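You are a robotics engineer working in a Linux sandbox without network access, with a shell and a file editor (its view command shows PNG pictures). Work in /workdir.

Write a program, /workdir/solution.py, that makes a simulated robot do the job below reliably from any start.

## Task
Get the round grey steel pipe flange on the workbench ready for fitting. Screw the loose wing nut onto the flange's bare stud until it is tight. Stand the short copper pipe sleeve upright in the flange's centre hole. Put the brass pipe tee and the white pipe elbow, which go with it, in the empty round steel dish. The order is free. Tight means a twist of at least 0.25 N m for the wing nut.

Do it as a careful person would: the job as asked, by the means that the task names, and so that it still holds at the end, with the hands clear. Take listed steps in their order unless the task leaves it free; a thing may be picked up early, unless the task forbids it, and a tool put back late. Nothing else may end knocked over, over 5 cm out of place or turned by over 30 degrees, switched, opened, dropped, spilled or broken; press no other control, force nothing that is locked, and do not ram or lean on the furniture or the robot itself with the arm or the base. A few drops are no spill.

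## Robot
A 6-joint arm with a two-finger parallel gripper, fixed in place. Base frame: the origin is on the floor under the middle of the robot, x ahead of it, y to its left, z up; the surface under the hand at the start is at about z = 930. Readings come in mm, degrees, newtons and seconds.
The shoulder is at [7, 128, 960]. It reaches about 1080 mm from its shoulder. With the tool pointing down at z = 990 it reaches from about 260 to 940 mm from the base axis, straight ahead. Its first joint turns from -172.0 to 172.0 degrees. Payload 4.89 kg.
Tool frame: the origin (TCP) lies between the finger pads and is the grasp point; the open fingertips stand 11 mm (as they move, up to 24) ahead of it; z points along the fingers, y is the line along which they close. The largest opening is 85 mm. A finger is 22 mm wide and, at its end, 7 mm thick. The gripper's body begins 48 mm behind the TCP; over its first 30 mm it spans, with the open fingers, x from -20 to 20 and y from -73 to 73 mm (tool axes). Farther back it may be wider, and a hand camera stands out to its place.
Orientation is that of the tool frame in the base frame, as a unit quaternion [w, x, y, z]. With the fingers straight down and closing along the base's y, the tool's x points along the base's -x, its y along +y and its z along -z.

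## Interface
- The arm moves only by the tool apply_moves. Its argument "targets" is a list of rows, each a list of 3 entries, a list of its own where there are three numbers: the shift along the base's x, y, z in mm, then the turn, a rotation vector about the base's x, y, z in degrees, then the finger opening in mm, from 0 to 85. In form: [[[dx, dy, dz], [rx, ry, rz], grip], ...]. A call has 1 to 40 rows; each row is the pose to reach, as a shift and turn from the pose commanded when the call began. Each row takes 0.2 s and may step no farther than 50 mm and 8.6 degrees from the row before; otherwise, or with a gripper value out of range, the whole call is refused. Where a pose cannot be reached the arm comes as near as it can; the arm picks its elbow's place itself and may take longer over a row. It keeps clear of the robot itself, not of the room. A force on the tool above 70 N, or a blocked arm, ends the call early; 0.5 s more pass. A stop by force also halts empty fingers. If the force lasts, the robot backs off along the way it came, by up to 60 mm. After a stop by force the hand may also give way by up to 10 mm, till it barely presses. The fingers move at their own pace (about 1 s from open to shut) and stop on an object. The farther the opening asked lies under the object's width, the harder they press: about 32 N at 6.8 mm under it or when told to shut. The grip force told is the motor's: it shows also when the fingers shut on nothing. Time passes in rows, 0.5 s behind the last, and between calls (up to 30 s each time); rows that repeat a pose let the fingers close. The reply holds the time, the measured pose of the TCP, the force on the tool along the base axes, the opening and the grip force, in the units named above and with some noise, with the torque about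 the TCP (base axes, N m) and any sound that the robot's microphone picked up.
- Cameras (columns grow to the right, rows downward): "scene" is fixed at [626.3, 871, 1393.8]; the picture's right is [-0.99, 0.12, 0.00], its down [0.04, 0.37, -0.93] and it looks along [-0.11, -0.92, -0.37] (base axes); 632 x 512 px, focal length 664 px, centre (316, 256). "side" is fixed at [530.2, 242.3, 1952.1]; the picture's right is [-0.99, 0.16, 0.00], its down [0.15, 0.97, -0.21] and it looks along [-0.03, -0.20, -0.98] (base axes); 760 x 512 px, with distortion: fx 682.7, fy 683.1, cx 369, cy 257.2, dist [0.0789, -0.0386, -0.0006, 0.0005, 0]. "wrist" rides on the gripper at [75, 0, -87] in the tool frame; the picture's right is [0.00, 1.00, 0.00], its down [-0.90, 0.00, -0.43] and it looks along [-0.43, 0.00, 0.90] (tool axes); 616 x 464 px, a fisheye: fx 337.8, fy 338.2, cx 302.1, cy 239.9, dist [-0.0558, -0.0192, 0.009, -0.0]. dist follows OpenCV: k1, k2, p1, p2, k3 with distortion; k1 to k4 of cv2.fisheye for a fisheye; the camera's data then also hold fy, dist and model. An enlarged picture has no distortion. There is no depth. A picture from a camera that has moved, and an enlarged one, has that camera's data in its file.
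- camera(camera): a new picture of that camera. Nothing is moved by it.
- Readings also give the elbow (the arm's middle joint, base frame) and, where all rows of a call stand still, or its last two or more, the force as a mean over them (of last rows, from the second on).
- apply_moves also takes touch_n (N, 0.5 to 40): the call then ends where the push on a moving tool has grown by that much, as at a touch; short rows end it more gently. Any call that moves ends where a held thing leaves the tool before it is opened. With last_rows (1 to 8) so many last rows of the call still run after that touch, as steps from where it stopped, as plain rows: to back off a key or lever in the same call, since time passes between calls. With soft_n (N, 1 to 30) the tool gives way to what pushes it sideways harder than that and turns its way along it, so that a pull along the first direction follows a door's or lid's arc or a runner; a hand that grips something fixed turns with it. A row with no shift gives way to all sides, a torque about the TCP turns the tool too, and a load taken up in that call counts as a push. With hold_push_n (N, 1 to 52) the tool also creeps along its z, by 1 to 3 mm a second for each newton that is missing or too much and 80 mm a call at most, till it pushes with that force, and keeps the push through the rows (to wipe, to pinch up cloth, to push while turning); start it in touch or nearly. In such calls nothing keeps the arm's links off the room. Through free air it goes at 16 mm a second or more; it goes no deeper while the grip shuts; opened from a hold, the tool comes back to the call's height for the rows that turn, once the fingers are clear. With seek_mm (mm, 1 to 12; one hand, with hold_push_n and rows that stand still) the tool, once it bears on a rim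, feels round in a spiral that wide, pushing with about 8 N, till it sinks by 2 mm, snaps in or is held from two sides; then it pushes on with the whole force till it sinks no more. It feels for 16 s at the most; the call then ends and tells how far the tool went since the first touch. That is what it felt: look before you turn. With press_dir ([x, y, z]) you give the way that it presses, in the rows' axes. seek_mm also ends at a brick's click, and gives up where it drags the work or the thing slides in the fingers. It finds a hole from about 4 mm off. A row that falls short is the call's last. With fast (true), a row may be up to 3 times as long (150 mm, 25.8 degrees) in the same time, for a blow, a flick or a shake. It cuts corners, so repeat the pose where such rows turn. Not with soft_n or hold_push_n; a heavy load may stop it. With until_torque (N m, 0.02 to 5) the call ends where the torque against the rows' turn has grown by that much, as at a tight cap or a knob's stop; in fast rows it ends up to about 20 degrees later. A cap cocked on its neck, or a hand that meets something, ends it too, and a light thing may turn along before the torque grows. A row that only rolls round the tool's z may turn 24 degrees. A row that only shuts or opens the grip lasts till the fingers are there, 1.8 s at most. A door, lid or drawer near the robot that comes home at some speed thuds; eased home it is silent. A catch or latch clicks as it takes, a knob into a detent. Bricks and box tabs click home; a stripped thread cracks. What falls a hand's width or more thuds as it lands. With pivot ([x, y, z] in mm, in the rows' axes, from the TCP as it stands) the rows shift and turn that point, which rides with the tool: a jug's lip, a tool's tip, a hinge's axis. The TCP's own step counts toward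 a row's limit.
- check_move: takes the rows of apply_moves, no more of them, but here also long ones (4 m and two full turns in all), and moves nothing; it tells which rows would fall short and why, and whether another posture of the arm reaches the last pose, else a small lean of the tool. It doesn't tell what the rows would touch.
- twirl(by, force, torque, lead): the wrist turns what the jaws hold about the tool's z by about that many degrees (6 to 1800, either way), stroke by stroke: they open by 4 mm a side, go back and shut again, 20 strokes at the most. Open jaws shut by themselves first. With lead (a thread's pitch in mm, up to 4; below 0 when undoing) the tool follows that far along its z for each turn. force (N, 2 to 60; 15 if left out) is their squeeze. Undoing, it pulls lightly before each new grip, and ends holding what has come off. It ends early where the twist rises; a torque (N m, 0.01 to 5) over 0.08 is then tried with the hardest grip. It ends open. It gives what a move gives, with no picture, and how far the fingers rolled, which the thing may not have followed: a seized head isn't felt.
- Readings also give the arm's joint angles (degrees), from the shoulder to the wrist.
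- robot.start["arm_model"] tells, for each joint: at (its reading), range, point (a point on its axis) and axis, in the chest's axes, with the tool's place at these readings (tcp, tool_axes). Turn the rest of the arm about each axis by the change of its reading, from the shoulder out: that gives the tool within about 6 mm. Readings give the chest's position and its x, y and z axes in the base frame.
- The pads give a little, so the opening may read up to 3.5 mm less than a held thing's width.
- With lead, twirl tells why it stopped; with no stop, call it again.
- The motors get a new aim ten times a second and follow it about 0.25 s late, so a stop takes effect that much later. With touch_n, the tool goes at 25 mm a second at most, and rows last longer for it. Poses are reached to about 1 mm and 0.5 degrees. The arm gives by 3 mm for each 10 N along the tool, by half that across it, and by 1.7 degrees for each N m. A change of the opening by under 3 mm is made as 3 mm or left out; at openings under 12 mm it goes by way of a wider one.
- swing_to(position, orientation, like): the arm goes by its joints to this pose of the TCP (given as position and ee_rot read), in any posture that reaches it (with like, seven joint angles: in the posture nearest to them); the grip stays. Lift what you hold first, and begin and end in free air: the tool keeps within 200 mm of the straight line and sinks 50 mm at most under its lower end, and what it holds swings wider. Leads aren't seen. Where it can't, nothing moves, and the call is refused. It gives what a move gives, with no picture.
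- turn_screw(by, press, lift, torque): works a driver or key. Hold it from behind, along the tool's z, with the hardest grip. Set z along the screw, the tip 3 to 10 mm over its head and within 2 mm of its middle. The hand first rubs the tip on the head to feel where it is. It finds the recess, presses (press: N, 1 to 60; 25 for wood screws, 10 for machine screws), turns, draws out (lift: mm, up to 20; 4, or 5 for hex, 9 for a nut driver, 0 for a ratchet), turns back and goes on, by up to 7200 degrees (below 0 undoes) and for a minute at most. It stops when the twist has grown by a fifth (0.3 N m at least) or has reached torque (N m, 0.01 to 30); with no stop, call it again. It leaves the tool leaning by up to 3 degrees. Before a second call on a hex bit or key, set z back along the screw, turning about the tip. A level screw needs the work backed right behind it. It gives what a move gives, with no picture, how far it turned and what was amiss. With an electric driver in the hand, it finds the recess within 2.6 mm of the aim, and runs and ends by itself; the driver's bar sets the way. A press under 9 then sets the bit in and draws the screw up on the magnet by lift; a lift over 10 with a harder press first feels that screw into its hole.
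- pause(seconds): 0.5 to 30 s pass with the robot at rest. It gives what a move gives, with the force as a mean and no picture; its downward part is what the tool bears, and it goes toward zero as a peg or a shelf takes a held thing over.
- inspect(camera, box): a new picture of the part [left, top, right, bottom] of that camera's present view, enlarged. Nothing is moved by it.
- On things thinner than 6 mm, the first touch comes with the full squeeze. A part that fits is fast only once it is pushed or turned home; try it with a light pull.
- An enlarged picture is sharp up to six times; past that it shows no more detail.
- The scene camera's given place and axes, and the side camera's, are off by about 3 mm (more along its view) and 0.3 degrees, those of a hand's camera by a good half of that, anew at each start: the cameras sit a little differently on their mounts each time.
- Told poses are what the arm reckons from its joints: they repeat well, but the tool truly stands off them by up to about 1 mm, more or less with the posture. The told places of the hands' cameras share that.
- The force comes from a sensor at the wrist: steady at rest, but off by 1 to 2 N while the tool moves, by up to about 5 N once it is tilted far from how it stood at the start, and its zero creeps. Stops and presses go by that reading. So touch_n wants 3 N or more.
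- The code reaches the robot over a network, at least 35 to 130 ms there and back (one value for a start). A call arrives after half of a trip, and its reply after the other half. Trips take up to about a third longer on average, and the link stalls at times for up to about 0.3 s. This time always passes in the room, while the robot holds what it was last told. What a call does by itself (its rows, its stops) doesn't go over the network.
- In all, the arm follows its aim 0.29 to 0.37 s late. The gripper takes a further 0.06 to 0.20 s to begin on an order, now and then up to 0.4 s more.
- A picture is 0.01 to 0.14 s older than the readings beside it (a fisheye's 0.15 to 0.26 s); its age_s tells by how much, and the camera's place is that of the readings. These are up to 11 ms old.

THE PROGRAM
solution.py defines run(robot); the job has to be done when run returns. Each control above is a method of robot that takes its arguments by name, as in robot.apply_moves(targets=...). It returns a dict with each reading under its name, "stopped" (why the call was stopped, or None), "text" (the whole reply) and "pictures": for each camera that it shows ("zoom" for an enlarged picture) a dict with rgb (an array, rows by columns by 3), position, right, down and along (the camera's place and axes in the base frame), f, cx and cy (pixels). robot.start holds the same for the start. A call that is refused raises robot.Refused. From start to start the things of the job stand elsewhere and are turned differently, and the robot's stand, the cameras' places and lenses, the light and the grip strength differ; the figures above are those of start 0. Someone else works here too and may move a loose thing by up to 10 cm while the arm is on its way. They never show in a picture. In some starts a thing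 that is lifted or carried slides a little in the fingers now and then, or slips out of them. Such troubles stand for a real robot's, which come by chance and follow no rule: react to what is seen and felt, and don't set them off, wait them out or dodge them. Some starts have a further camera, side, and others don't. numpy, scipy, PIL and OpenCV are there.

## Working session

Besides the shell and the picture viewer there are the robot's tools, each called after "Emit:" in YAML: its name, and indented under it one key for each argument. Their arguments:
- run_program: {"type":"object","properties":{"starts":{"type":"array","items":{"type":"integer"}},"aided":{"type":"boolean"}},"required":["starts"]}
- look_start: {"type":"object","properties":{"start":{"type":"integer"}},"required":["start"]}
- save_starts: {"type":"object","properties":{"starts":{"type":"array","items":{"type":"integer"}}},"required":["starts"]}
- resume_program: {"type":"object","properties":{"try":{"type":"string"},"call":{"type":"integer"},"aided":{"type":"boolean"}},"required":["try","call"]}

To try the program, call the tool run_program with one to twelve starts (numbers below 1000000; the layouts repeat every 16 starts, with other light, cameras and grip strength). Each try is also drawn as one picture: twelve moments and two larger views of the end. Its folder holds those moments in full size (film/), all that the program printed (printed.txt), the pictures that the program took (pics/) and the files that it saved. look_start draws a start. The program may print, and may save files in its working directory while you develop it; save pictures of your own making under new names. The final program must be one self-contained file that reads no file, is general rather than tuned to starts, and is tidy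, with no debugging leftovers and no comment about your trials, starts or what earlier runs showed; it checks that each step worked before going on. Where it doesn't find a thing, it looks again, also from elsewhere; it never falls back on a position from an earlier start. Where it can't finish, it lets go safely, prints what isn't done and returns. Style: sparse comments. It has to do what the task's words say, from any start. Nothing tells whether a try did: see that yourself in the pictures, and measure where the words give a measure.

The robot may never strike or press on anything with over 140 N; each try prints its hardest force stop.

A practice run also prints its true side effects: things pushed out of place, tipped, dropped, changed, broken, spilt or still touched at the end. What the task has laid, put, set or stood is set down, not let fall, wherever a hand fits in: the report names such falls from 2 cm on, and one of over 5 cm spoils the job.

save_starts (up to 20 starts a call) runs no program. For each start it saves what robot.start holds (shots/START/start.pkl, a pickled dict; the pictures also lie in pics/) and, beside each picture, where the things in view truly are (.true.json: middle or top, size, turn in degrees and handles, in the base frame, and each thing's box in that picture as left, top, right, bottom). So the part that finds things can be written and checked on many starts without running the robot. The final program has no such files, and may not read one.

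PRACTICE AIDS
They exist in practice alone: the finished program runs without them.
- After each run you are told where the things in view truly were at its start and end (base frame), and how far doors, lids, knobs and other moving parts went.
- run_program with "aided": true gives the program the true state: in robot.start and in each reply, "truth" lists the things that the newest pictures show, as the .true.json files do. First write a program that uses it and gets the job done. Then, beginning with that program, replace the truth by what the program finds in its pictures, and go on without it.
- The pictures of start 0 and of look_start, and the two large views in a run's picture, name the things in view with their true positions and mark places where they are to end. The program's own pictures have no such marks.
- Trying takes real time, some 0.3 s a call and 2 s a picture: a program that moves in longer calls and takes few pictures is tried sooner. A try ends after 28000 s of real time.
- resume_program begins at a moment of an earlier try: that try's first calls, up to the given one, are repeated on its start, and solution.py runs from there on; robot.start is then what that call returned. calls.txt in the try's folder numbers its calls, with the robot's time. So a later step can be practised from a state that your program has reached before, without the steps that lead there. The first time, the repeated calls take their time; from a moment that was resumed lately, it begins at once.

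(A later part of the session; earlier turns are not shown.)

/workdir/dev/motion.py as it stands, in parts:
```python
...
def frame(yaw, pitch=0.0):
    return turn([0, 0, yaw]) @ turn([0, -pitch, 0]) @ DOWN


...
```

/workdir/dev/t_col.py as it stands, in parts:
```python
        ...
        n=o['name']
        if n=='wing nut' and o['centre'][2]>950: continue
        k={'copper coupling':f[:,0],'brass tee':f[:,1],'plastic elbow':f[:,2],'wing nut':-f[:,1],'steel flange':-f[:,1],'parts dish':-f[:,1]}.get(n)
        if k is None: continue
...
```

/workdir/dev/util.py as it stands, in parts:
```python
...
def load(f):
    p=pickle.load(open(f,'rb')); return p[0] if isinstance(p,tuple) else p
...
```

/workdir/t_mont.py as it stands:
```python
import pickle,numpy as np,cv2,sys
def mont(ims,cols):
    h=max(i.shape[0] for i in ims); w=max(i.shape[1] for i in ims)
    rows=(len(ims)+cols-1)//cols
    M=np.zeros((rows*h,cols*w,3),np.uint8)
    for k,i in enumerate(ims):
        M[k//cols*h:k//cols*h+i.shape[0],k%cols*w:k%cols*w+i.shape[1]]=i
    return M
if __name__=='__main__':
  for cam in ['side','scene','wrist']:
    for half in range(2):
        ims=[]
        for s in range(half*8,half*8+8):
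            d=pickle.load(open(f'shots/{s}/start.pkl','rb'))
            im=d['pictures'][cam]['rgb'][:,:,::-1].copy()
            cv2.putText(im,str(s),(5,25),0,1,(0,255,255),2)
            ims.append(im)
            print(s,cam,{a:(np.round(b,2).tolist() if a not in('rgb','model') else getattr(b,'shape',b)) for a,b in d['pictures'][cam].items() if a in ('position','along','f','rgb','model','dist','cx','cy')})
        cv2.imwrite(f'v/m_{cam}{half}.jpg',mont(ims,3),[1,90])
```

View /workdir/v/a.jpg

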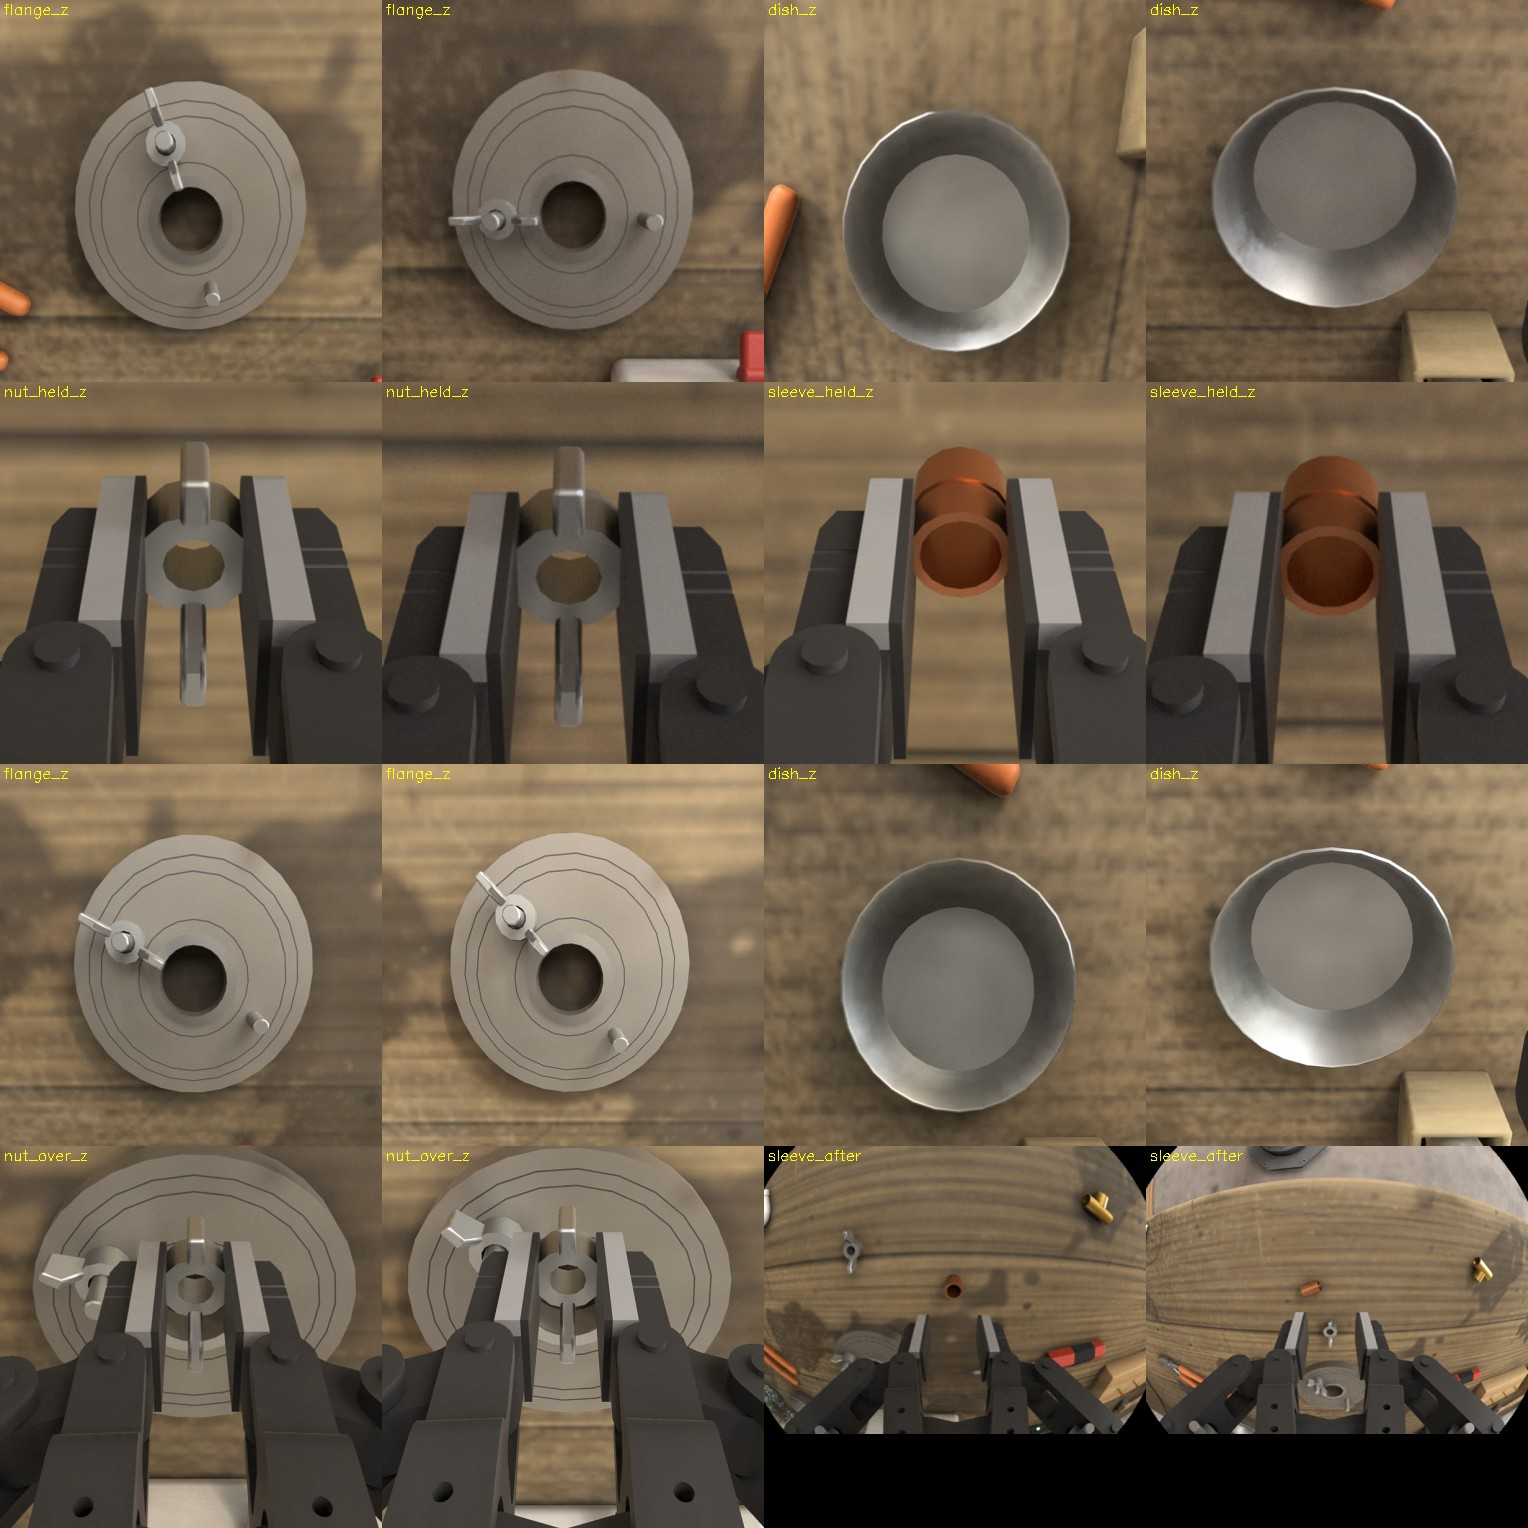

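```bash
cd /workdir && cat > dev/a_geom.py <<'E'
"""Fit a wing nut and a copper sleeve to a pipe flange, and put a tee and an elbow in the dish.

Parts are found in the wrist camera: colour proposes places, and a 3D outline fitted to an
enlarged picture confirms them. Units are mm, degrees and newtons, in the base frame.
"""
from collections import namedtuple
from itertools import product

import cv2
import numpy as np
from scipy import ndimage, optimize
from scipy.spatial.transform import Rotation

BENCH = 930.0
X, Y, UP = np.eye(3)

Pose = namedtuple("Pose", "pos rot score", defaults=[0.0])


class Setback(Exception):
    """A step did not work out and has to be tried afresh."""


def turn(vector):
    return Rotation.from_rotvec(np.asarray(vector, float), degrees=True).as_matrix()


def heading(angle):
    return np.array([np.cos(np.radians(angle)), np.sin(np.radians(angle)), 0.0])


def bearing(v):
    return np.degrees(np.arctan2(v[1], v[0]))


def wrap(angle, period=360.0):
    return (angle + period / 2) % period - period / 2


def unit(v):
    return v / (np.linalg.norm(v, axis=-1, keepdims=True) + 1e-12)


def apart(p, q):
    return np.linalg.norm((np.asarray(p) - q)[..., :2], axis=-1)


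def at(p, z):
    return np.array([p[0], p[1], z], float)


def ramp(value, zero, one):
    return np.clip((value - zero) / (one - zero), 0.0, 1.0)


# Shapes

def segment(p, q):
    n = max(2, int(np.linalg.norm(q - p) / 1.2))
    return np.c_[p + np.outer((np.arange(n) + 0.5) / n, q - p), np.tile(unit(q - p), (n, 1))]


def circle(centre, r, axis=UP):
    u = unit(np.cross(axis, [0.3, 0.5, 0.8]))
    v = np.cross(axis, u)
    a = np.linspace(0, 2 * np.pi, int(min(5 * r, 90)), endpoint=False)[:, None]
    return np.c_[centre + r * (np.cos(a) * u + np.sin(a) * v), np.cos(a) * v - np.sin(a) * u]


class Tube:
    def __init__(self, a, b, r, bore=0.0, rims=(0, 1)):
        self.a, self.b, self.r, self.bore = np.array(a, float), np.array(b, float), r, bore
        self.axis, self.length = unit(self.b - self.a), np.linalg.norm(self.b - self.a)
        self.rims = [circle((self.a, self.b)[k], s, self.axis) for k in rims for s in (r, bore) if s]
        self.skin = np.concatenate([circle(p, r, self.axis)[::4, :3] for p in np.linspace(self.a, self.b, 4)])

    def distance(self, P):
        d = P - self.a
        t = d @ self.axis
        rho = np.sqrt(np.maximum((d * d).sum(-1) - t * t, 0))
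        wall = np.maximum(rho - self.r, self.bore - rho) if self.bore else rho - self.r
        return np.maximum(wall, np.maximum(-t, t - self.length))

    def edges(self, eye):
        d = eye - self.a
        d = d - (d @ self.axis) * self.axis
        cos = self.r / (np.linalg.norm(d) + 1e-9)
        if cos > 0.5:
            return self.rims
        sides = [self.r * (cos * unit(d) + s * np.sqrt(1 - cos ** 2) * np.cross(self.axis, unit(d))) for s in (-1, 1)]
        return self.rims + [segment(self.a + s, self.b + s) for s in sides]


class Plate:
    """A convex outline in the x-z plane, with a thickness along y."""

    def __init__(self, outline, thickness):
        self.corners, self.half = np.array([[x, 0.0, z] for x, z in outline]), thickness / 2
        pairs = list(zip(self.corners, np.roll(self.corners, 1, 0)))
        normals = np.array([unit(np.cross(q - p, Y)) for p, q in pairs])
        self.normals = normals * np.sign(((self.corners - self.corners.mean(0)) * normals).sum(1))[:, None]
        self.lines = [segment(p + s * Y, q + s * Y) for p, q in pairs for s in (-self.half, self.half)]
        self.lines += [segment(p - self.half * Y, p + self.half * Y) for p in self.corners]
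        self.skin = np.concatenate([self.corners - self.half * Y, self.corners + self.half * Y])

    def distance(self, P):
        sides = (P @ self.normals.T - (self.corners * self.normals).sum(1)).max(-1)
        return np.maximum(sides, np.abs(P[..., 1]) - self.half)

    def edges(self, eye):
        return self.lines


class Bowl:
    def __init__(self, floor, rim, height):
        self.floor, self.rim, self.height = floor, rim, height
        self.lines = [circle(2 * UP, floor), circle(height * UP, rim)]
        self.skin = np.concatenate(self.lines)[::4, :3]

    def distance(self, P):
        slope = (self.rim - self.floor) / self.height
        wall = np.hypot(P[..., 0], P[..., 1]) - self.floor - slope * (P[..., 2] - 2)
        return np.maximum(np.abs(wall) / np.hypot(1, slope), P[..., 2] - self.height) - 0.5

    def edges(self, eye):
        return self.lines


class Shape:
    """Solids, marks on them, and the ways to rest on a flat top as (tilt, period of the yaw)."""

    def __init__(self, solids, rests, marks=()):
        self.solids, self.marks = solids, list(marks)
        self.rests = [(turn(tilt), period) for tilt, period in rests]
        self.skin = np.concatenate([s.skin for s in solids])
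        self.radius = np.hypot(self.skin[:, 0], self.skin[:, 1]).max()

    def distance(self, P):
        return np.min([s.distance(P) for s in self.solids], 0)

    def seen(self, P, eye):
        rays = P[:, None] + unit(eye - P)[:, None] * np.array([0, 1, 2, 3, 4.5, 6, 8, 10, 13, 16, 20, 25.0])[:, None]
        return self.distance(rays).min(1) > -0.3

    def outline(self, eye):
        E = np.concatenate(self.marks + [e for s in self.solids for e in s.edges(eye)])
        return E[self.seen(E[:, :3], eye)]

    def depth(self, rot):
        return -(self.skin @ rot[2]).min()


def nut_solids(x, z):
    wing = [(7, 2.6), (20, 7.5), (20, 20), (13, 20), (7, 10.7)]
    hub = Tube([x, 0, z], [x, 0, z + HUB_HEIGHT], 7.9, 4.2)
    return [hub] + [Plate([(x + s * r, z + h) for r, h in wing], 3.5) for s in (-1, 1)]


def elbow_solids():
    bend = [11.5 * (X + Y - heading(a)) - 12 * (X + Y) for a in (0, 30, 60, 90)]
    solids = [Tube(p, q, 8.6, rims=()) for p, q in zip(bend, bend[1:])]
    for along, beside in ((X, Y), (Y, X)):
        start, cuff, end = (t * along - 12 * beside for t in (-0.5, 15.5, 24.5))
        solids += [Tube(start, cuff, 8.6, rims=()), Tube(cuff, end, 10.2)]
    return solids


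FLANGE_TOP, STUD_TOP, STUD_OFFSET, HUB_HEIGHT, SLEEVE_HEIGHT = 15.0, 40.0, 36.0, 11.5, 21.0
UPRIGHT = [0, 0, 0]
SHAPES = {
    "flange": Shape([Tube([0, 0, 0], FLANGE_TOP * UP, 59.8, 16.7, rims=(1,)), *nut_solids(STUD_OFFSET, FLANGE_TOP),
                     *(Tube([x, 0, FLANGE_TOP], [x, 0, STUD_TOP], 3.7) for x in (-STUD_OFFSET, STUD_OFFSET))],
                    [(UPRIGHT, 360)], [circle(FLANGE_TOP * UP, r) for r in (27.6, 46.6, 52.4)]),
    "dish": Shape([Bowl(38.0, 51.0, 31.0)], [(UPRIGHT, 1)]),
    "nut": Shape(nut_solids(0, 0), [(UPRIGHT, 180), ([90, 0, 0], 360), ([180, 0, 0], 180)]),
    "sleeve": Shape([Tube([0, 0, -SLEEVE_HEIGHT / 2], [0, 0, SLEEVE_HEIGHT / 2], 7.8, 6.2)], [(UPRIGHT, 1), ([90, 0, 0], 180)]),
    "tee": Shape([Tube([-19.5, 0, 0], [19.5, 0, 0], 7.9), Tube([0, 0, 0], [0, 19.3, 0], 7.9, rims=(1,))],
                 [(UPRIGHT, 360), ([0, 90, 0], 360), ([-90, 0, 0], 180)]),
    "elbow": Shape(elbow_solids(), [(UPRIGHT, 360)]),
}
E
cat > dev/b_vision.py <<'E'


# Pictures

def project(pic, P):
    d = np.asarray(P, float) - pic["position"]
    x, y, z = d @ pic["right"], d @ pic["down"], d @ pic["along"]
    if pic.get("model") == "fisheye":
        r = np.hypot(x, y) + 1e-9
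        t = np.minimum(np.arctan2(r, z), 1.4)
        scale = t * np.polyval([*pic["dist"][::-1], 1.0], t * t) / r
    else:
        scale = 1 / np.maximum(z, 1e-3)
    return np.stack([pic["f"] * x * scale + pic["cx"], pic.get("fy", pic["f"]) * y * scale + pic["cy"]], -1)


def sample(image, uv, border=cv2.BORDER_REPLICATE):
    return cv2.remap(image, uv.astype(np.float32), None, cv2.INTER_LINEAR, borderMode=border)


def tone(rgb):
    """Redness, yellowness and brightness, as logarithms."""
    L = np.log(cv2.GaussianBlur(rgb.astype(np.float32), (0, 0), 0.7) + 4)
    return np.stack([L[..., 0] - L[..., 1], L[..., 1] - L[..., 2], L.mean(-1)], -1)


def likeness(name, tones):
    """How well tones, taken relative to the bench's, suit a thing."""
    red, yellow, light = np.moveaxis(tones, -1, 0)
    if name == "sleeve":
        return ramp(red, 0.1, 0.25) * ramp(red, 0.9, 0.7) * ramp(light, 0.3, -0.1) * ramp(yellow, -0.15, 0.0)
    if name == "tee":
        return ramp(yellow - red, 0.1, 0.28) * ramp(red, 0.35, 0.25)
    if name == "elbow":
        return ramp(light, 0.25, 0.55) * ramp(yellow, -0.04, -0.12)
    if name == "lamp":
        return ramp(red - yellow, 0.08, 0.16) * ramp(red, 0.35, 0.25) * ramp(red, 0.0, 0.05)
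    if name == "bench":
        return ramp(np.abs(red - 0.45 * yellow), 0.09, 0.05) * ramp(np.abs(yellow), 0.2, 0.14) * ramp(np.abs(light + 0.25), 0.8, 0.6)
    return ramp(red + yellow, -0.08, -0.24) * ramp(light, -0.9, -0.4) * ramp(light, 1.0, 0.7)


def edge_field(rgb, faint, blur):
    """Edge directions as doubled-angle vectors, of unit length wherever the edge is distinct."""
    L = cv2.GaussianBlur(np.log(rgb.astype(np.float32) + 20), (0, 0), 0.7)
    gx, gy = cv2.Scharr(L, -1, 1, 0) / 32, cv2.Scharr(L, -1, 0, 1) / 32
    xx, yy, xy = (gx * gx).mean(-1), (gy * gy).mean(-1), (gx * gy).mean(-1)
    return cv2.GaussianBlur(np.stack([xx - yy, 2 * xy], -1) / (xx + yy + faint ** 2)[..., None], (0, 0), blur)


def facing(pic, centre, half, pixel):
    """The picture redrawn for a pinhole camera that faces centre, at pixel mm a pixel."""
    distance, n = np.linalg.norm(centre - pic["position"]), int(half / pixel)
    along = unit(centre - pic["position"])
    right = unit(np.cross(pic["down"], along))
    view = dict(position=pic["position"], right=right, down=np.cross(along, right), along=along, f=distance / pixel, cx=n, cy=n)
    steps = np.arange(-n, n + 1)[:, None] * pixel
    source = cv2.GaussianBlur(pic["rgb"].astype(np.float32), (0, 0), max(0.3, 0.4 * pic["f"] / view["f"]))
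    view["rgb"] = sample(source, project(pic, centre + steps * right + steps[:, None] * view["down"]))
    return view


def draw(view, outline, pos, rot):
    """Pixels of an outline's points, and the doubled-angle vectors of their normals."""
    P = outline[:, :3] @ rot.T + pos
    uv = project(view, P)
    d = project(view, P + outline[:, 3:] @ rot.T) - uv
    length = np.linalg.norm(d, axis=1, keepdims=True) + 1e-9
    return uv, np.c_[d[:, 1] ** 2 - d[:, 0] ** 2, -2 * d[:, 0] * d[:, 1]] / length / length.mean()


def refine(pic, shape, pose, shifts=(X, Y), turns=(UP,), pixels=(0.5, 0.2), stiffness=0.0):
    """Shift and turn a pose along and about the given axes till its outline lies on the edges."""
    shifts, turns = np.reshape(shifts, (-1, 3)), np.reshape(turns, (-1, 3)) * np.degrees(1 / max(shape.radius, 15))
    start = pose
    for pixel in pixels:
        view = facing(pic, pose.pos, shape.radius + 22, pixel)
        field = edge_field(view["rgb"], 0.008 + 0.035 * pixel, 1.3)
        outline = shape.outline((pic["position"] - pose.pos) @ pose.rot)

        def moved(q, pose=pose):
            return pose.pos + q[:len(shifts)] @ shifts, turn(q[len(shifts):] @ turns) @ pose.rot

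        def cost(q):
            pos, rot = moved(q)
            uv, normals = draw(view, outline, pos, rot)
            found = np.stack([ndimage.map_coordinates(field[..., k], uv.T[::-1], order=1) for k in (0, 1)], -1)
            return stiffness * ((pos - start.pos) ** 2).sum() - (found * normals).sum(1).mean()

        n = len(shifts) + len(turns)
        simplex = np.r_[np.zeros((1, n)), 2 * pixel * np.eye(n)]
        best = optimize.minimize(cost, simplex[0], method="Nelder-Mead", options=dict(initial_simplex=simplex, xatol=0.02, fatol=1e-3))
        pose = Pose(*moved(best.x), -best.fun)
    return pose


def match(pic, shape, centre, top, reach, rots=None):
    """The best poses of a shape that rests at height top, within reach of centre."""
    pixel = 0.6 + shape.radius / 150
    if rots is None:
        rots = [turn(yaw * UP) @ rest for rest, period in shape.rests for yaw in np.arange(0, period, 6 if shape.radius > 40 else 9)]
    view = facing(pic, at(centre, top + 10), shape.radius + 22 + reach, pixel)
    field = edge_field(view["rgb"], 0.008 + 0.035 * pixel, 1.0)
    n, poses = int(reach / pixel), []
    for rot in rots:
        pos = at(centre, top + shape.depth(rot))
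        uv, normals = draw(view, shape.outline((pic["position"] - pos) @ rot), pos, rot)
        stencil = np.zeros((len(field) - 2 * n, len(field) - 2 * n, 2), np.float32)
        cells = np.clip(np.round(uv).astype(int) - n, 0, len(stencil) - 1)
        np.add.at(stencil, (cells[:, 1], cells[:, 0]), normals / len(uv))
        _, score, _, shift = cv2.minMaxLoc(cv2.matchTemplate(field, stencil, cv2.TM_CCORR))
        u, v = (project(view, pos) + shift - n - view["cx"]) / view["f"]
        ray = view["along"] + u * view["right"] + v * view["down"]
        poses.append(Pose(pic["position"] + ray * (pos[2] - pic["position"][2]) / ray[2], rot, score))
    poses.sort(key=lambda p: -p.score)
    leaders = []
    for pose in poses:
        if len(leaders) < 4 and all(apart(pose.pos, p.pos) > 4 or np.trace(pose.rot.T @ p.rot) < 2.85 for p in leaders):
            leaders.append(pose)
    return [refine(pic, shape, pose) for pose in leaders]


def colour_share(pic, name, pose, wood):
    shape = SHAPES[name]
    skin = shape.skin[shape.seen(shape.skin, (pic["position"] - pose.pos) @ pose.rot)]
    uv = project(pic, 0.9 * skin @ pose.rot.T + pose.pos)
    return likeness(name, sample(tone(pic["rgb"]), uv[None]) - wood).mean()
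E
cat > dev/tv.py <<'E'
import sys,pickle,time,json,glob
sys.path.insert(0,'/workdir')
from t_mont import mont
for f in sorted(glob.glob('/workdir/dev/[a-z]_*.py')):
    if not f.endswith(('t_col.py','z_debug.py')) and '/t_' not in f: exec(compile(open(f).read(),f,'exec'))
np.set_printoptions(precision=2,suppress=True,linewidth=150)
NAMES=dict(flange="steel flange",dish="parts dish",nut="wing nut",sleeve="copper coupling",tee="brass tee",elbow="plastic elbow")
def ld(f):
    p=pickle.load(open(f,'rb')); return p if isinstance(p,tuple) else (p,)
def overlay(pic,shape,pose,size=380,text=''):
    half=shape.radius+12
    v=facing(pic,pose.pos+8*UP,half,half*2/size); im=np.clip(v['rgb'],0,255).astype(np.uint8)[:size,:size,::-1].copy()
    uv,_=draw(v,shape.outline((pic['position']-pose.pos)@pose.rot),pose.pos,pose.rot)
    for u,w in uv: cv2.circle(im,(int(round(u)),int(round(w))),1,(0,255,0),-1)
    cv2.putText(im,text,(3,14),0,.5,(0,255,255),1); return im
def woodof(p):
    g=np.stack(np.meshgrid(np.arange(420,800,8.),np.arange(-200,700,8.),[930.]),-1).reshape(-1,3)
    uv=project(p,g); ok=(uv[:,0]>40)&(uv[:,0]<576)&(uv[:,1]>5)&(uv[:,1]<280); uv=uv[ok].astype(int)
    return np.median(tone(p['rgb'])[uv[:,1],uv[:,0]],0)
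E
cat > dev/t_match.py <<'E'
exec(open('/workdir/dev/tv.py').read())
ims=[]
for s in (1,2,3,4):
    wood=woodof(ld(f'runs/009_start{s}/survey0.pkl')[0])
    for n in NAMES:
        p,m,T=ld(f'runs/009_start{s}/{n}_z.pkl'); o=T[NAMES[n]]; c=np.array(o['centre'])
        t=time.time(); ps=match(p,SHAPES[n],c+[6,-5,0],BENCH,18); ps.sort(key=lambda q:-q.score); b=ps[0]
        print(s,n,np.array([q.score for q in ps]),b.pos-c,round(wrap(bearing(b.rot[:,0])-o['yaw']),1),b.rot[2],'col %.2f'%colour_share(p,n,b,wood),'%.1fs'%(time.time()-t))
        if s in(1,2): ims.append(overlay(p,SHAPES[n],b,380,n))
cv2.imwrite('v/a.jpg',mont(ims,4))
E
python dev/t_match.py
```

```text
Traceback (most recent call last):
  File "/workdir/dev/t_match.py", line 7, in <module>
    t=time.time(); ps=match(p,SHAPES[n],c+[6,-5,0],BENCH,18); ps.sort(key=lambda q:-q.score); b=ps[0]
                      ~~~~~^^^^^^^^^^^^^^^^^^^^^^^^^^^^^^^^^
  File "/workdir/dev/b_vision.py", line 111, in match
    _, score, _, shift = cv2.minMaxLoc(cv2.matchTemplate(field, stencil, cv2.TM_CCORR))
                                       ~~~~~~~~~~~~~~~~~^^^^^^^^^^^^^^^^^^^^^^^^^^^^^^
cv2.error: OpenCV(4.12.0) /io/opencv/modules/imgproc/src/templmatch.cpp:1168: error: (-215:Assertion failed) (depth == CV_8U || depth == CV_32F) && type == _templ.type() && _img.dims() <= 2 in function 'matchTemplate'
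```

View /workdir/v/a.jpg

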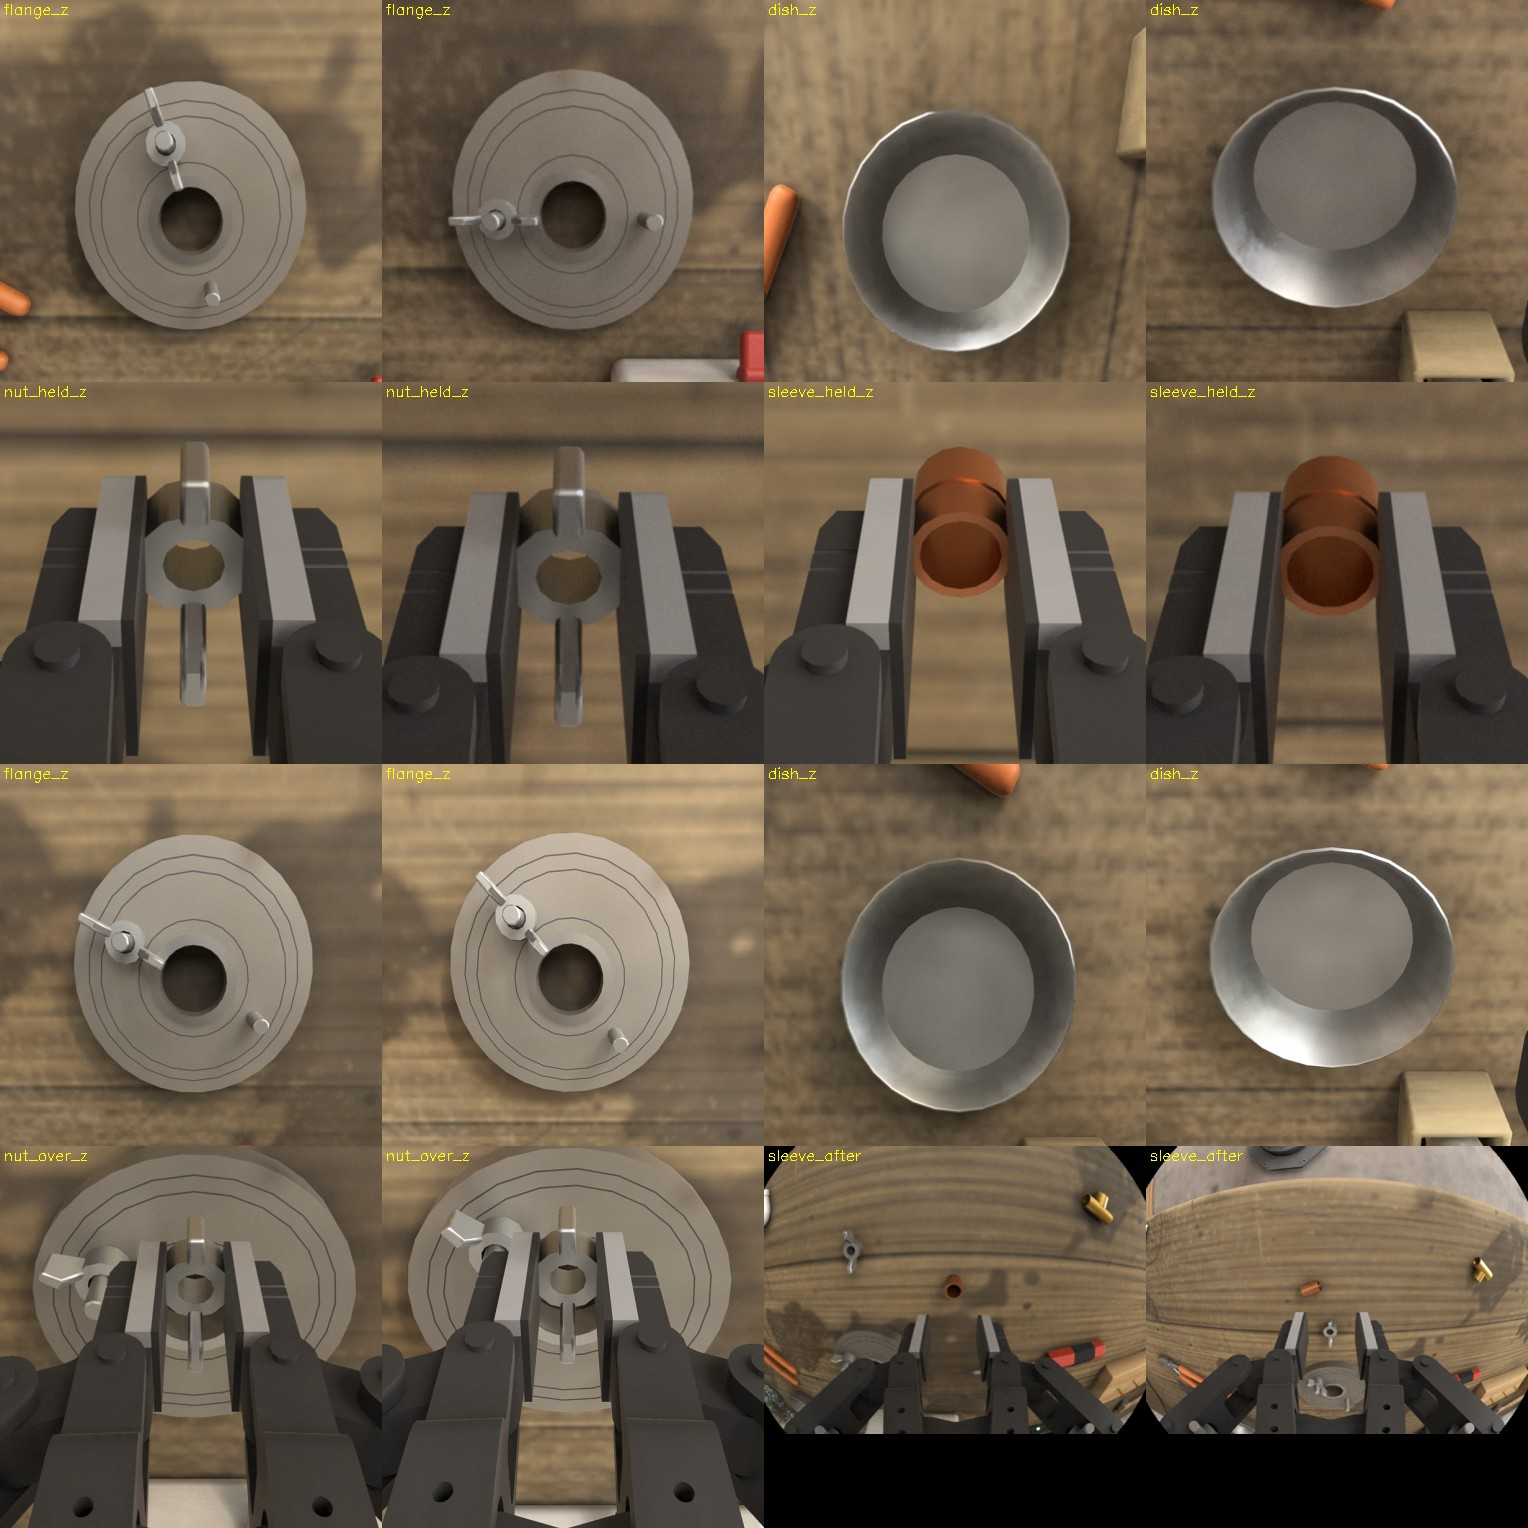

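```bash
cd /workdir && sed -i 's/(xx + yy + faint \*\* 2)/(xx + yy + float(faint) ** 2)/' dev/b_vision.py && python dev/t_match.py
```

```text
1 flange [0.36 0.25 0.23 0.22] [  2.85  -0.19 -20.  ] 0.1 [0. 0. 1.] col 0.93 1.1s
1 dish [0.79] [  0.53  -3.04 -18.  ] -179.0 [0. 0. 1.] col 0.95 0.1s
1 nut [0.67 0.66 0.52 0.39] [ 1.21  0.23 10.  ] -0.4 [ 0.  0. -1.] col 0.92 0.5s
1 sleeve [0.74 0.26 0.26 0.25] [1.79 0.73 0.5 ] -20.6 [0. 0. 1.] col 0.68 0.2s
1 tee [0.66 0.35 0.33 0.29] [ 0.48  6.76 -0.12] -0.2 [0. 0. 1.] col 0.82 0.5s
1 elbow [0.42 0.29 0.21 0.18] [3.15 1.72 0.07] 87.6 [0. 0. 1.] col 0.83 0.5s
2 flange [0.61 0.5  0.46 0.45] [  0.21   0.   -20.  ] -0.2 [0. 0. 1.] col 0.94 1.1s
2 dish [0.56] [  2.85  -0.86 -18.  ] -176.2 [0. 0. 1.] col 0.90 0.1s
2 nut [0.58 0.56 0.47 0.3 ] [-0.67 -0.56 10.  ] -0.5 [ 0.  0. -1.] col 0.89 0.5s
2 sleeve [0.66 0.27 0.26 0.25] [ 0.09 -1.37  0.5 ] -127.3 [0. 0. 1.] col 0.92 0.2s
2 tee [0.72 0.37 0.35 0.33] [ 3.53 -4.52 -0.12] -0.5 [0. 0. 1.] col 1.00 0.6s
2 elbow [0.74 0.21 0.15 0.12] [-0.02 -0.62  0.07] 90.0 [0. 0. 1.] col 0.75 0.5s
3 flange [0.68 0.58 0.52 0.52] [ -0.21   0.95 -20.  ] 0.5 [0. 0. 1.] col 0.92 1.1s
3 dish [0.64] [  0.77   1.48 -18.  ] 178.9 [0. 0. 1.] col 0.99 0.1s
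3 nut [0.58 0.58 0.47 0.3 ] [-0.57  1.   10.  ] 179.3 [ 0.  0. -1.] col 0.90 0.5s
3 sleeve [0.66 0.33 0.27 0.27] [0.24 1.01 0.5 ] 103.0 [0. 0. 1.] col 0.61 0.2s
3 tee [0.8  0.43 0.38 0.32] [ 5.1  -0.86 -0.12] 0.2 [0. 0. 1.] col 0.97 0.5s
3 elbow [0.72 0.32 0.22 0.13] [-0.05  0.01  0.07] 90.0 [0. 0. 1.] col 0.81 0.6s
4 flange [0.69 0.58 0.53 0.52] [ -1.27  -1.46 -20.  ] -0.1 [0. 0. 1.] col 0.91 1.1s
4 dish [0.68] [  1.11  -2.21 -18.  ] -179.4 [0. 0. 1.] col 0.91 0.1s
4 nut [0.57 0.57 0.47 0.29] [-2.27 -1.33 10.  ] -0.2 [ 0.  0. -1.] col 0.98 0.5s
4 sleeve [0.65 0.32 0.3  0.27] [-1.12 -1.62  0.5 ] 158.9 [0. 0. 1.] col 0.72 0.2s
4 tee [0.79 0.4  0.39 0.34] [-6.04  1.36 -0.12] -0.1 [0. 0. 1.] col 0.89 0.6s
4 elbow [0.71 0.31 0.25 0.16] [-1.47 -3.12  0.07] 89.7 [0. 0. 1.] col 0.81 0.5s
```

View /workdir/v/a.jpg

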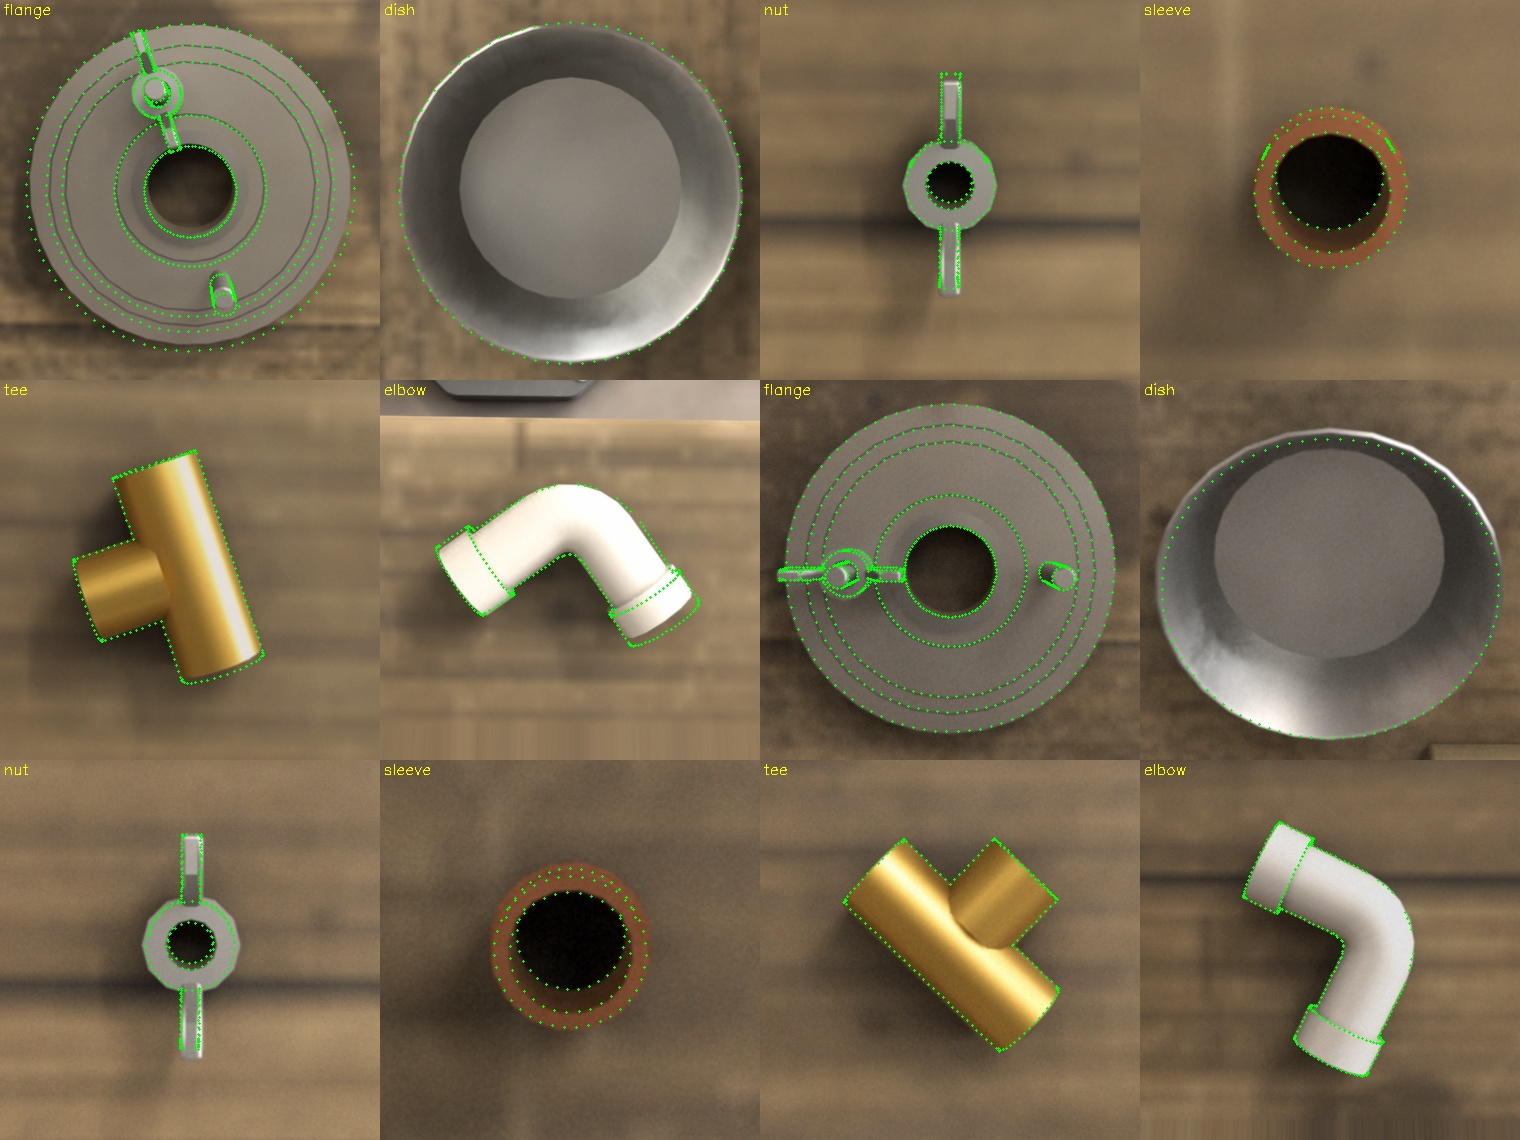

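```bash
cd /workdir && cat > dev/t_cal.py <<'E'
exec(open('/workdir/dev/tv.py').read())
def R_of(m):
    w,x,y,z=m['ee_rot']; return Rotation.from_quat([x,y,z,w]).as_matrix()
E={}
for s in (1,2,3,4):
    p,m,T=ld(f'runs/009_start{s}/flange_z.pkl'); o=T['steel flange']; c=at(o['centre'],930)
    b=Pose(c,turn(UP*o['yaw']))
    b=refine(p,SHAPES['flange'],b,(X,Y,3*unit(c-p['position'])),(UP,),(1.0,0.5,0.25))
    E[s]=(c-b.pos)@R_of(m); print(s,'e',E[s],b.score)
def fix(s,f):
    p,m,T=ld(f'runs/009_start{s}/{f}.pkl'); p=dict(p); p['position']=p['position']+R_of(m)@E[s]; return p,m,T
pickle.dump(E,open('dev/E.pkl','wb'))
for s in (1,2,3,4):
  for f,n in (('nut_z','nut'),('nut_pre_z','nut'),('sleeve_z','sleeve'),('sleeve_pre_z','sleeve'),('dish_z','dish')):
    p,m,T=fix(s,f); o=T[NAMES[n]]; c=np.array(o['centre'])
    ps=match(p,SHAPES[n],c+[3,-2,0],BENCH,10); b=max(ps,key=lambda q:q.score)
    print(s,f,np.array([q.score for q in ps]),(b.pos-c)[:2],b.rot[2,2].round())
def fit(make,q0,files,n,z0):
    data=[]
    for s in (1,2,3,4):
        for f in files:
            p,m,T=fix(s,f); o=T[NAMES[n]]; ps=Pose(at(o['centre'],z0),turn(UP*o['yaw']))
            data.append([p,ps])
    q=np.array(q0,float)
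    for it,pixel in enumerate((0.5,0.3,0.2,0.15)):
        sh=make(q); V=[]
        for d in data:
            d[1]=refine(d[0],sh,d[1],pixels=(pixel,))
            v=facing(d[0],d[1].pos,sh.radius+22,pixel); V.append((v,edge_field(v['rgb'],0.008+0.035*pixel,1.3),d[1]))
        def cost(q):
            sh=make(q); t=0
            for v,F,ps in V:
                uv,nr=draw(v,sh.outline((v['position']-ps.pos)@ps.rot),ps.pos,ps.rot)
                t-=(sample(F,uv[None])[0]*nr).sum(1).mean()
            return t/len(V)
        for k in range(len(q)):
            c=[(cost(q+d*np.eye(len(q))[k]),d) for d in np.linspace(-3,3,13)*pixel]; q[k]+=min(c)[1]
        print(n,q,cost(q))
def mknut(q):
    hr,hb,hh,r1,z1,z2,r3,z0,z4,th=q
    w=[(7,z0),(r1,z1),(r1,z2),(r3,z2),(7,z4)]
    return Shape([Tube([0,0,0],[0,0,hh],hr,hb)]+[Plate([(s*r,h) for r,h in w],th) for s in(-1,1)],[])
fit(mknut,[7.9,4.2,11.5,20,7.5,20,13,2.6,10.7,3.5],['nut_z','nut_pre_z'],'nut',930)
fit(lambda q:Shape([Tube([0,0,0],[0,0,q[2]],q[0],q[1])],[]),[7.8,6.2,21],['sleeve_z','sleeve_pre_z'],'sleeve',930)
fit(lambda q:Shape([Tube([0,0,0],[0,0,.1],1),],[],[circle(q[0]*UP,q[1]),circle(q[2]*UP,q[3])]) ,[2,38,31,51],['dish_z'],'dish',930)
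E
python dev/t_cal.py; grep -h -A0 -o '"name": "parts dish".\{0,120\}' shots/0/pics/000_side.true.json; python -c "
import json
for o in json.load(open('/workdir/shots/0/pics/000_side.true.json'))['things']: print(o['name'],o.get('centre'),o.get('size'))"
```

```text
1 e [ 2.08  0.3  -4.82] 0.6854429412431411
2 e [ 0.19 -0.05  1.13] 0.6275746912767002
3 e [-0.21 -0.93  0.56] 0.686389739389546
4 e [-1.28  1.48  0.45] 0.6891203943353444
1 nut_z [0.57 0.48 0.33 0.31] [-0.38  0.64] -1.0
1 nut_pre_z [0.44 0.45 0.43 0.45] [-3.95  0.5 ] -1.0
1 sleeve_z [0.71 0.27 0.29 0.27] [0.25 1.05] 1.0
1 sleeve_pre_z [0.72 0.25 0.23 0.29] [0.53 0.94] 1.0
1 dish_z [0.66] [ 1.87 -2.01] 1.0
2 nut_z [0.59 0.48 0.34 0.32] [-1.2  -0.45] -1.0
2 nut_pre_z [0.43 0.44 0.43 0.44] [-4.54 -0.64] -1.0
2 sleeve_z [0.68 0.28 0.26 0.26] [-0.21 -1.42] 1.0
2 sleeve_pre_z [0.7  0.25 0.22 0.28] [ 0.14 -0.91] 1.0
2 dish_z [0.68] [ 1.95 -0.88] 1.0
3 nut_z [0.59 0.48 0.33 0.31] [-0.41  0.05] -1.0
3 nut_pre_z [0.44 0.45 0.43 0.45] [-4.52  0.11] -1.0
3 sleeve_z [0.67 0.33 0.27 0.27] [0.39 0.08] 1.0
3 sleeve_pre_z [0.67 0.28 0.21 0.24] [ 0.63 -0.03] 1.0
3 dish_z [0.68] [0.98 0.49] 1.0
4 nut_z [0.58 0.47 0.58 0.3 ] [-1.19  0.18] -1.0
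4 nut_pre_z [0.44 0.46 0.45 0.47] [-4.61  0.31] -1.0
4 sleeve_z [0.67 0.3  0.27 0.32] [ 0.11 -0.13] 1.0
4 sleeve_pre_z [0.69 0.28 0.28 0.28] [0.07 0.05] 1.0
4 dish_z [0.72] [ 1.34 -0.66] 1.0
nut [ 8.65  4.7  12.   19.25  8.   19.5  12.75  3.1   9.95  3.5 ] -0.5946103159094166
nut [ 8.8   4.7  12.   19.55  8.9  20.1  12.75  4.    9.95  3.65] -0.6801605117874029
nut [ 8.8   4.6  12.   19.75  8.9  20.2  12.85  4.6   9.75  3.75] -0.7192134985239679
nut [ 8.88  4.6  11.93 19.82  8.83 20.35 12.85  4.6   9.82  3.83] -0.7295067368242252
sleeve [ 7.55  6.45 21.25] -0.680193135864009
sleeve [ 8.   6.3 21.4] -0.6733610850231149
sleeve [ 8.   6.3 21.3] -0.7213272723871579
sleeve [ 8.    6.3  21.22] -0.7327915393451567
dish [ 2.75 39.5  31.75 51.75] -0.000819626296084437
dish [ 1.85 38.6  32.65 51.  ] 0.0037395933404296075
dish [ 2.45 39.   32.05 51.5 ] 0.00875806147031015
dish [ 2.15 38.85 32.42 51.42] 0.014423755427708258
"name": "parts dish", "centre": [820.0, -78.0, 946.0], "size": [104.0, 101.0, 31.0], "yaw": 161.0, "tilt": 0, "foot_top_z": [930.0, 961.0], 
steel flange [643.0, 205.0, 950.0] [120.0, 114.0, 40.0]
copper coupling [511.0, 234.0, 940.0] [16.0, 15.0, 21.0]
plastic elbow [440.0, -59.0, 940.0] [50.0, 48.0, 24.0]
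parts dish [820.0, -78.0, 946.0] [104.0, 101.0, 31.0]
brass tee [531.0, 159.0, 938.0] [38.0, 27.0, 16.0]
wing nut [490.0, 200.0, 940.0] [40.0, 16.0, 20.0]
wing nut [642.0, 169.0, 955.0] [40.0, 16.0, 20.0]
cross-head screwdriver [630.0, 410.0, 942.0] [200.0, 28.0, 24.0]
bulb tester switch [738.0, 230.0, 958.0] None
```

```bash
cd /workdir && python - <<'E'
import re
s=open('dev/a_geom.py').read()
s=s.replace("wing = [(7, 2.6), (20, 7.5), (20, 20), (13, 20), (7, 10.7)]","wing = [(7, 4.6), (19.9, 8.8), (19.9, 20.2), (12.9, 20.2), (7, 9.8)]")
s=s.replace("z + HUB_HEIGHT], 7.9, 4.2)","z + HUB_HEIGHT], 8.8, 4.6)").replace("in wing], 3.5)","in wing], 3.8)")
s=s.replace("36.0, 11.5, 21.0","36.0, 11.8, 21.0").replace("2], 7.8, 6.2)","2], 8.0, 6.3)")
s=s.replace(", ([180, 0, 0], 180)]),","]),")
s=s.replace("return np.maximum(np.abs(wall) / np.hypot(1, slope), P[..., 2] - self.height) - 0.5","return np.maximum(np.abs(wall - 1) / np.hypot(1, slope) - 0.8, P[..., 2] - self.height)")
open('dev/a_geom.py','w').write(s)
s=open('dev/t_cal.py').read()
a=s.index("for s in (1,2,3,4):\n  for f,n"); b=s.index("def fit(")
c=s.index("fit(mknut")
open('dev/t_cal2.py','w').write(s[:a]+s[b:c]+'''
fit(mknut,[8.8,4.6,11.8,19.9,8.8,20.2,12.9,4.6,9.8,3.8],['nut_z','nut_pre_z'],'nut',930)
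def mkd(q):
    b=Bowl(q[0],q[1],q[2]); b.lines[0]=circle(q[3]*UP,q[0]); b.distance=lambda P:np.ones(P.shape[:-1]); return Shape([b],[])
fit(mkd,[38,51,31,2],['dish_z'],'dish',930)
ims=[]
for s in (1,3):
  for f,n in (('nut_pre_z','nut'),('sleeve_pre_z','sleeve'),('dish_z','dish'),('nut_held_z','nut')):
    p,m,T=fix(s,f); o=T[NAMES[n]]; c=np.array(o['centre'])
    if 'held' in f:
        R=R_of(m); b=Pose(c-10*UP,turn(UP*o['yaw']))
        b=refine(p,SHAPES[n],b,R.T,[R[:,1]],(0.6,0.3,0.12)); print((b.pos-m['position'])@R,b.pos+10*UP-c,b.rot[2],b.score)
    else:
        ps=match(p,SHAPES[n],c+[3,-2,0],BENCH,10); b=max(ps,key=lambda q:q.score)
        print(s,f,np.array([q.score for q in ps]),(b.pos-c)[:2],b.rot[2,2].round())
    ims.append(overlay(p,SHAPES[n],b,380,f))
cv2.imwrite('v/a.jpg',mont(ims,4))
''')
E
python dev/t_cal2.py
```

```text
1 e [ 2.02  0.32 -4.7 ] 0.740201583721411
2 e [0.22 0.18 1.63] 0.6602459926034304
3 e [-0.25 -0.91  0.61] 0.730627739865552
4 e [-1.33  1.48  0.47] 0.7341527815865806
nut [ 8.8   4.85 12.05 19.4   8.8  20.2  12.9   5.1   9.8   3.55] -0.5948547413678066
nut [ 8.8   4.7  11.9  19.4   8.65 20.2  12.9   5.1   9.8   3.7 ] -0.6809900257253576
nut [ 8.8   4.6  11.9  19.8   8.75 20.1  12.9   4.7   9.7   3.7 ] -0.7217366907745438
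nut [ 8.8   4.6  11.9  19.8   8.75 20.25 12.9   4.32  9.78  3.85] -0.7315475484634395
dish [38.   51.   31.25  2.  ] -0.7635130950472097
dish [38.   51.   31.25  2.15] -0.7960961385767853
dish [38.   50.9  31.25  2.15] -0.811379004880509
dish [38.   50.82 31.32  2.15] -0.8212508491756785
1 nut_pre_z [0.68 0.67 0.24 0.39] [0.56 0.47] 1.0
1 sleeve_pre_z [0.73 0.26 0.27 0.22] [0.57 0.96] 1.0
1 dish_z [0.61] [ 0.58 -1.7 ] 1.0
[-2.02  0.75 28.22] [ 1.98  0.25 -1.61] [-0.02  0.    1.  ] 0.6142177003865346
3 nut_pre_z [0.66 0.66 0.22 0.38] [0.11 0.1 ] 1.0
3 sleeve_pre_z [0.7  0.28 0.2  0.24] [ 0.68 -0.02] 1.0
3 dish_z [0.63] [-0.04  0.17] 1.0
[-2.02  0.17 28.46] [ 1.82 -0.03 -1.76] [-0.02 -0.    1.  ] 0.5928107796259291
```

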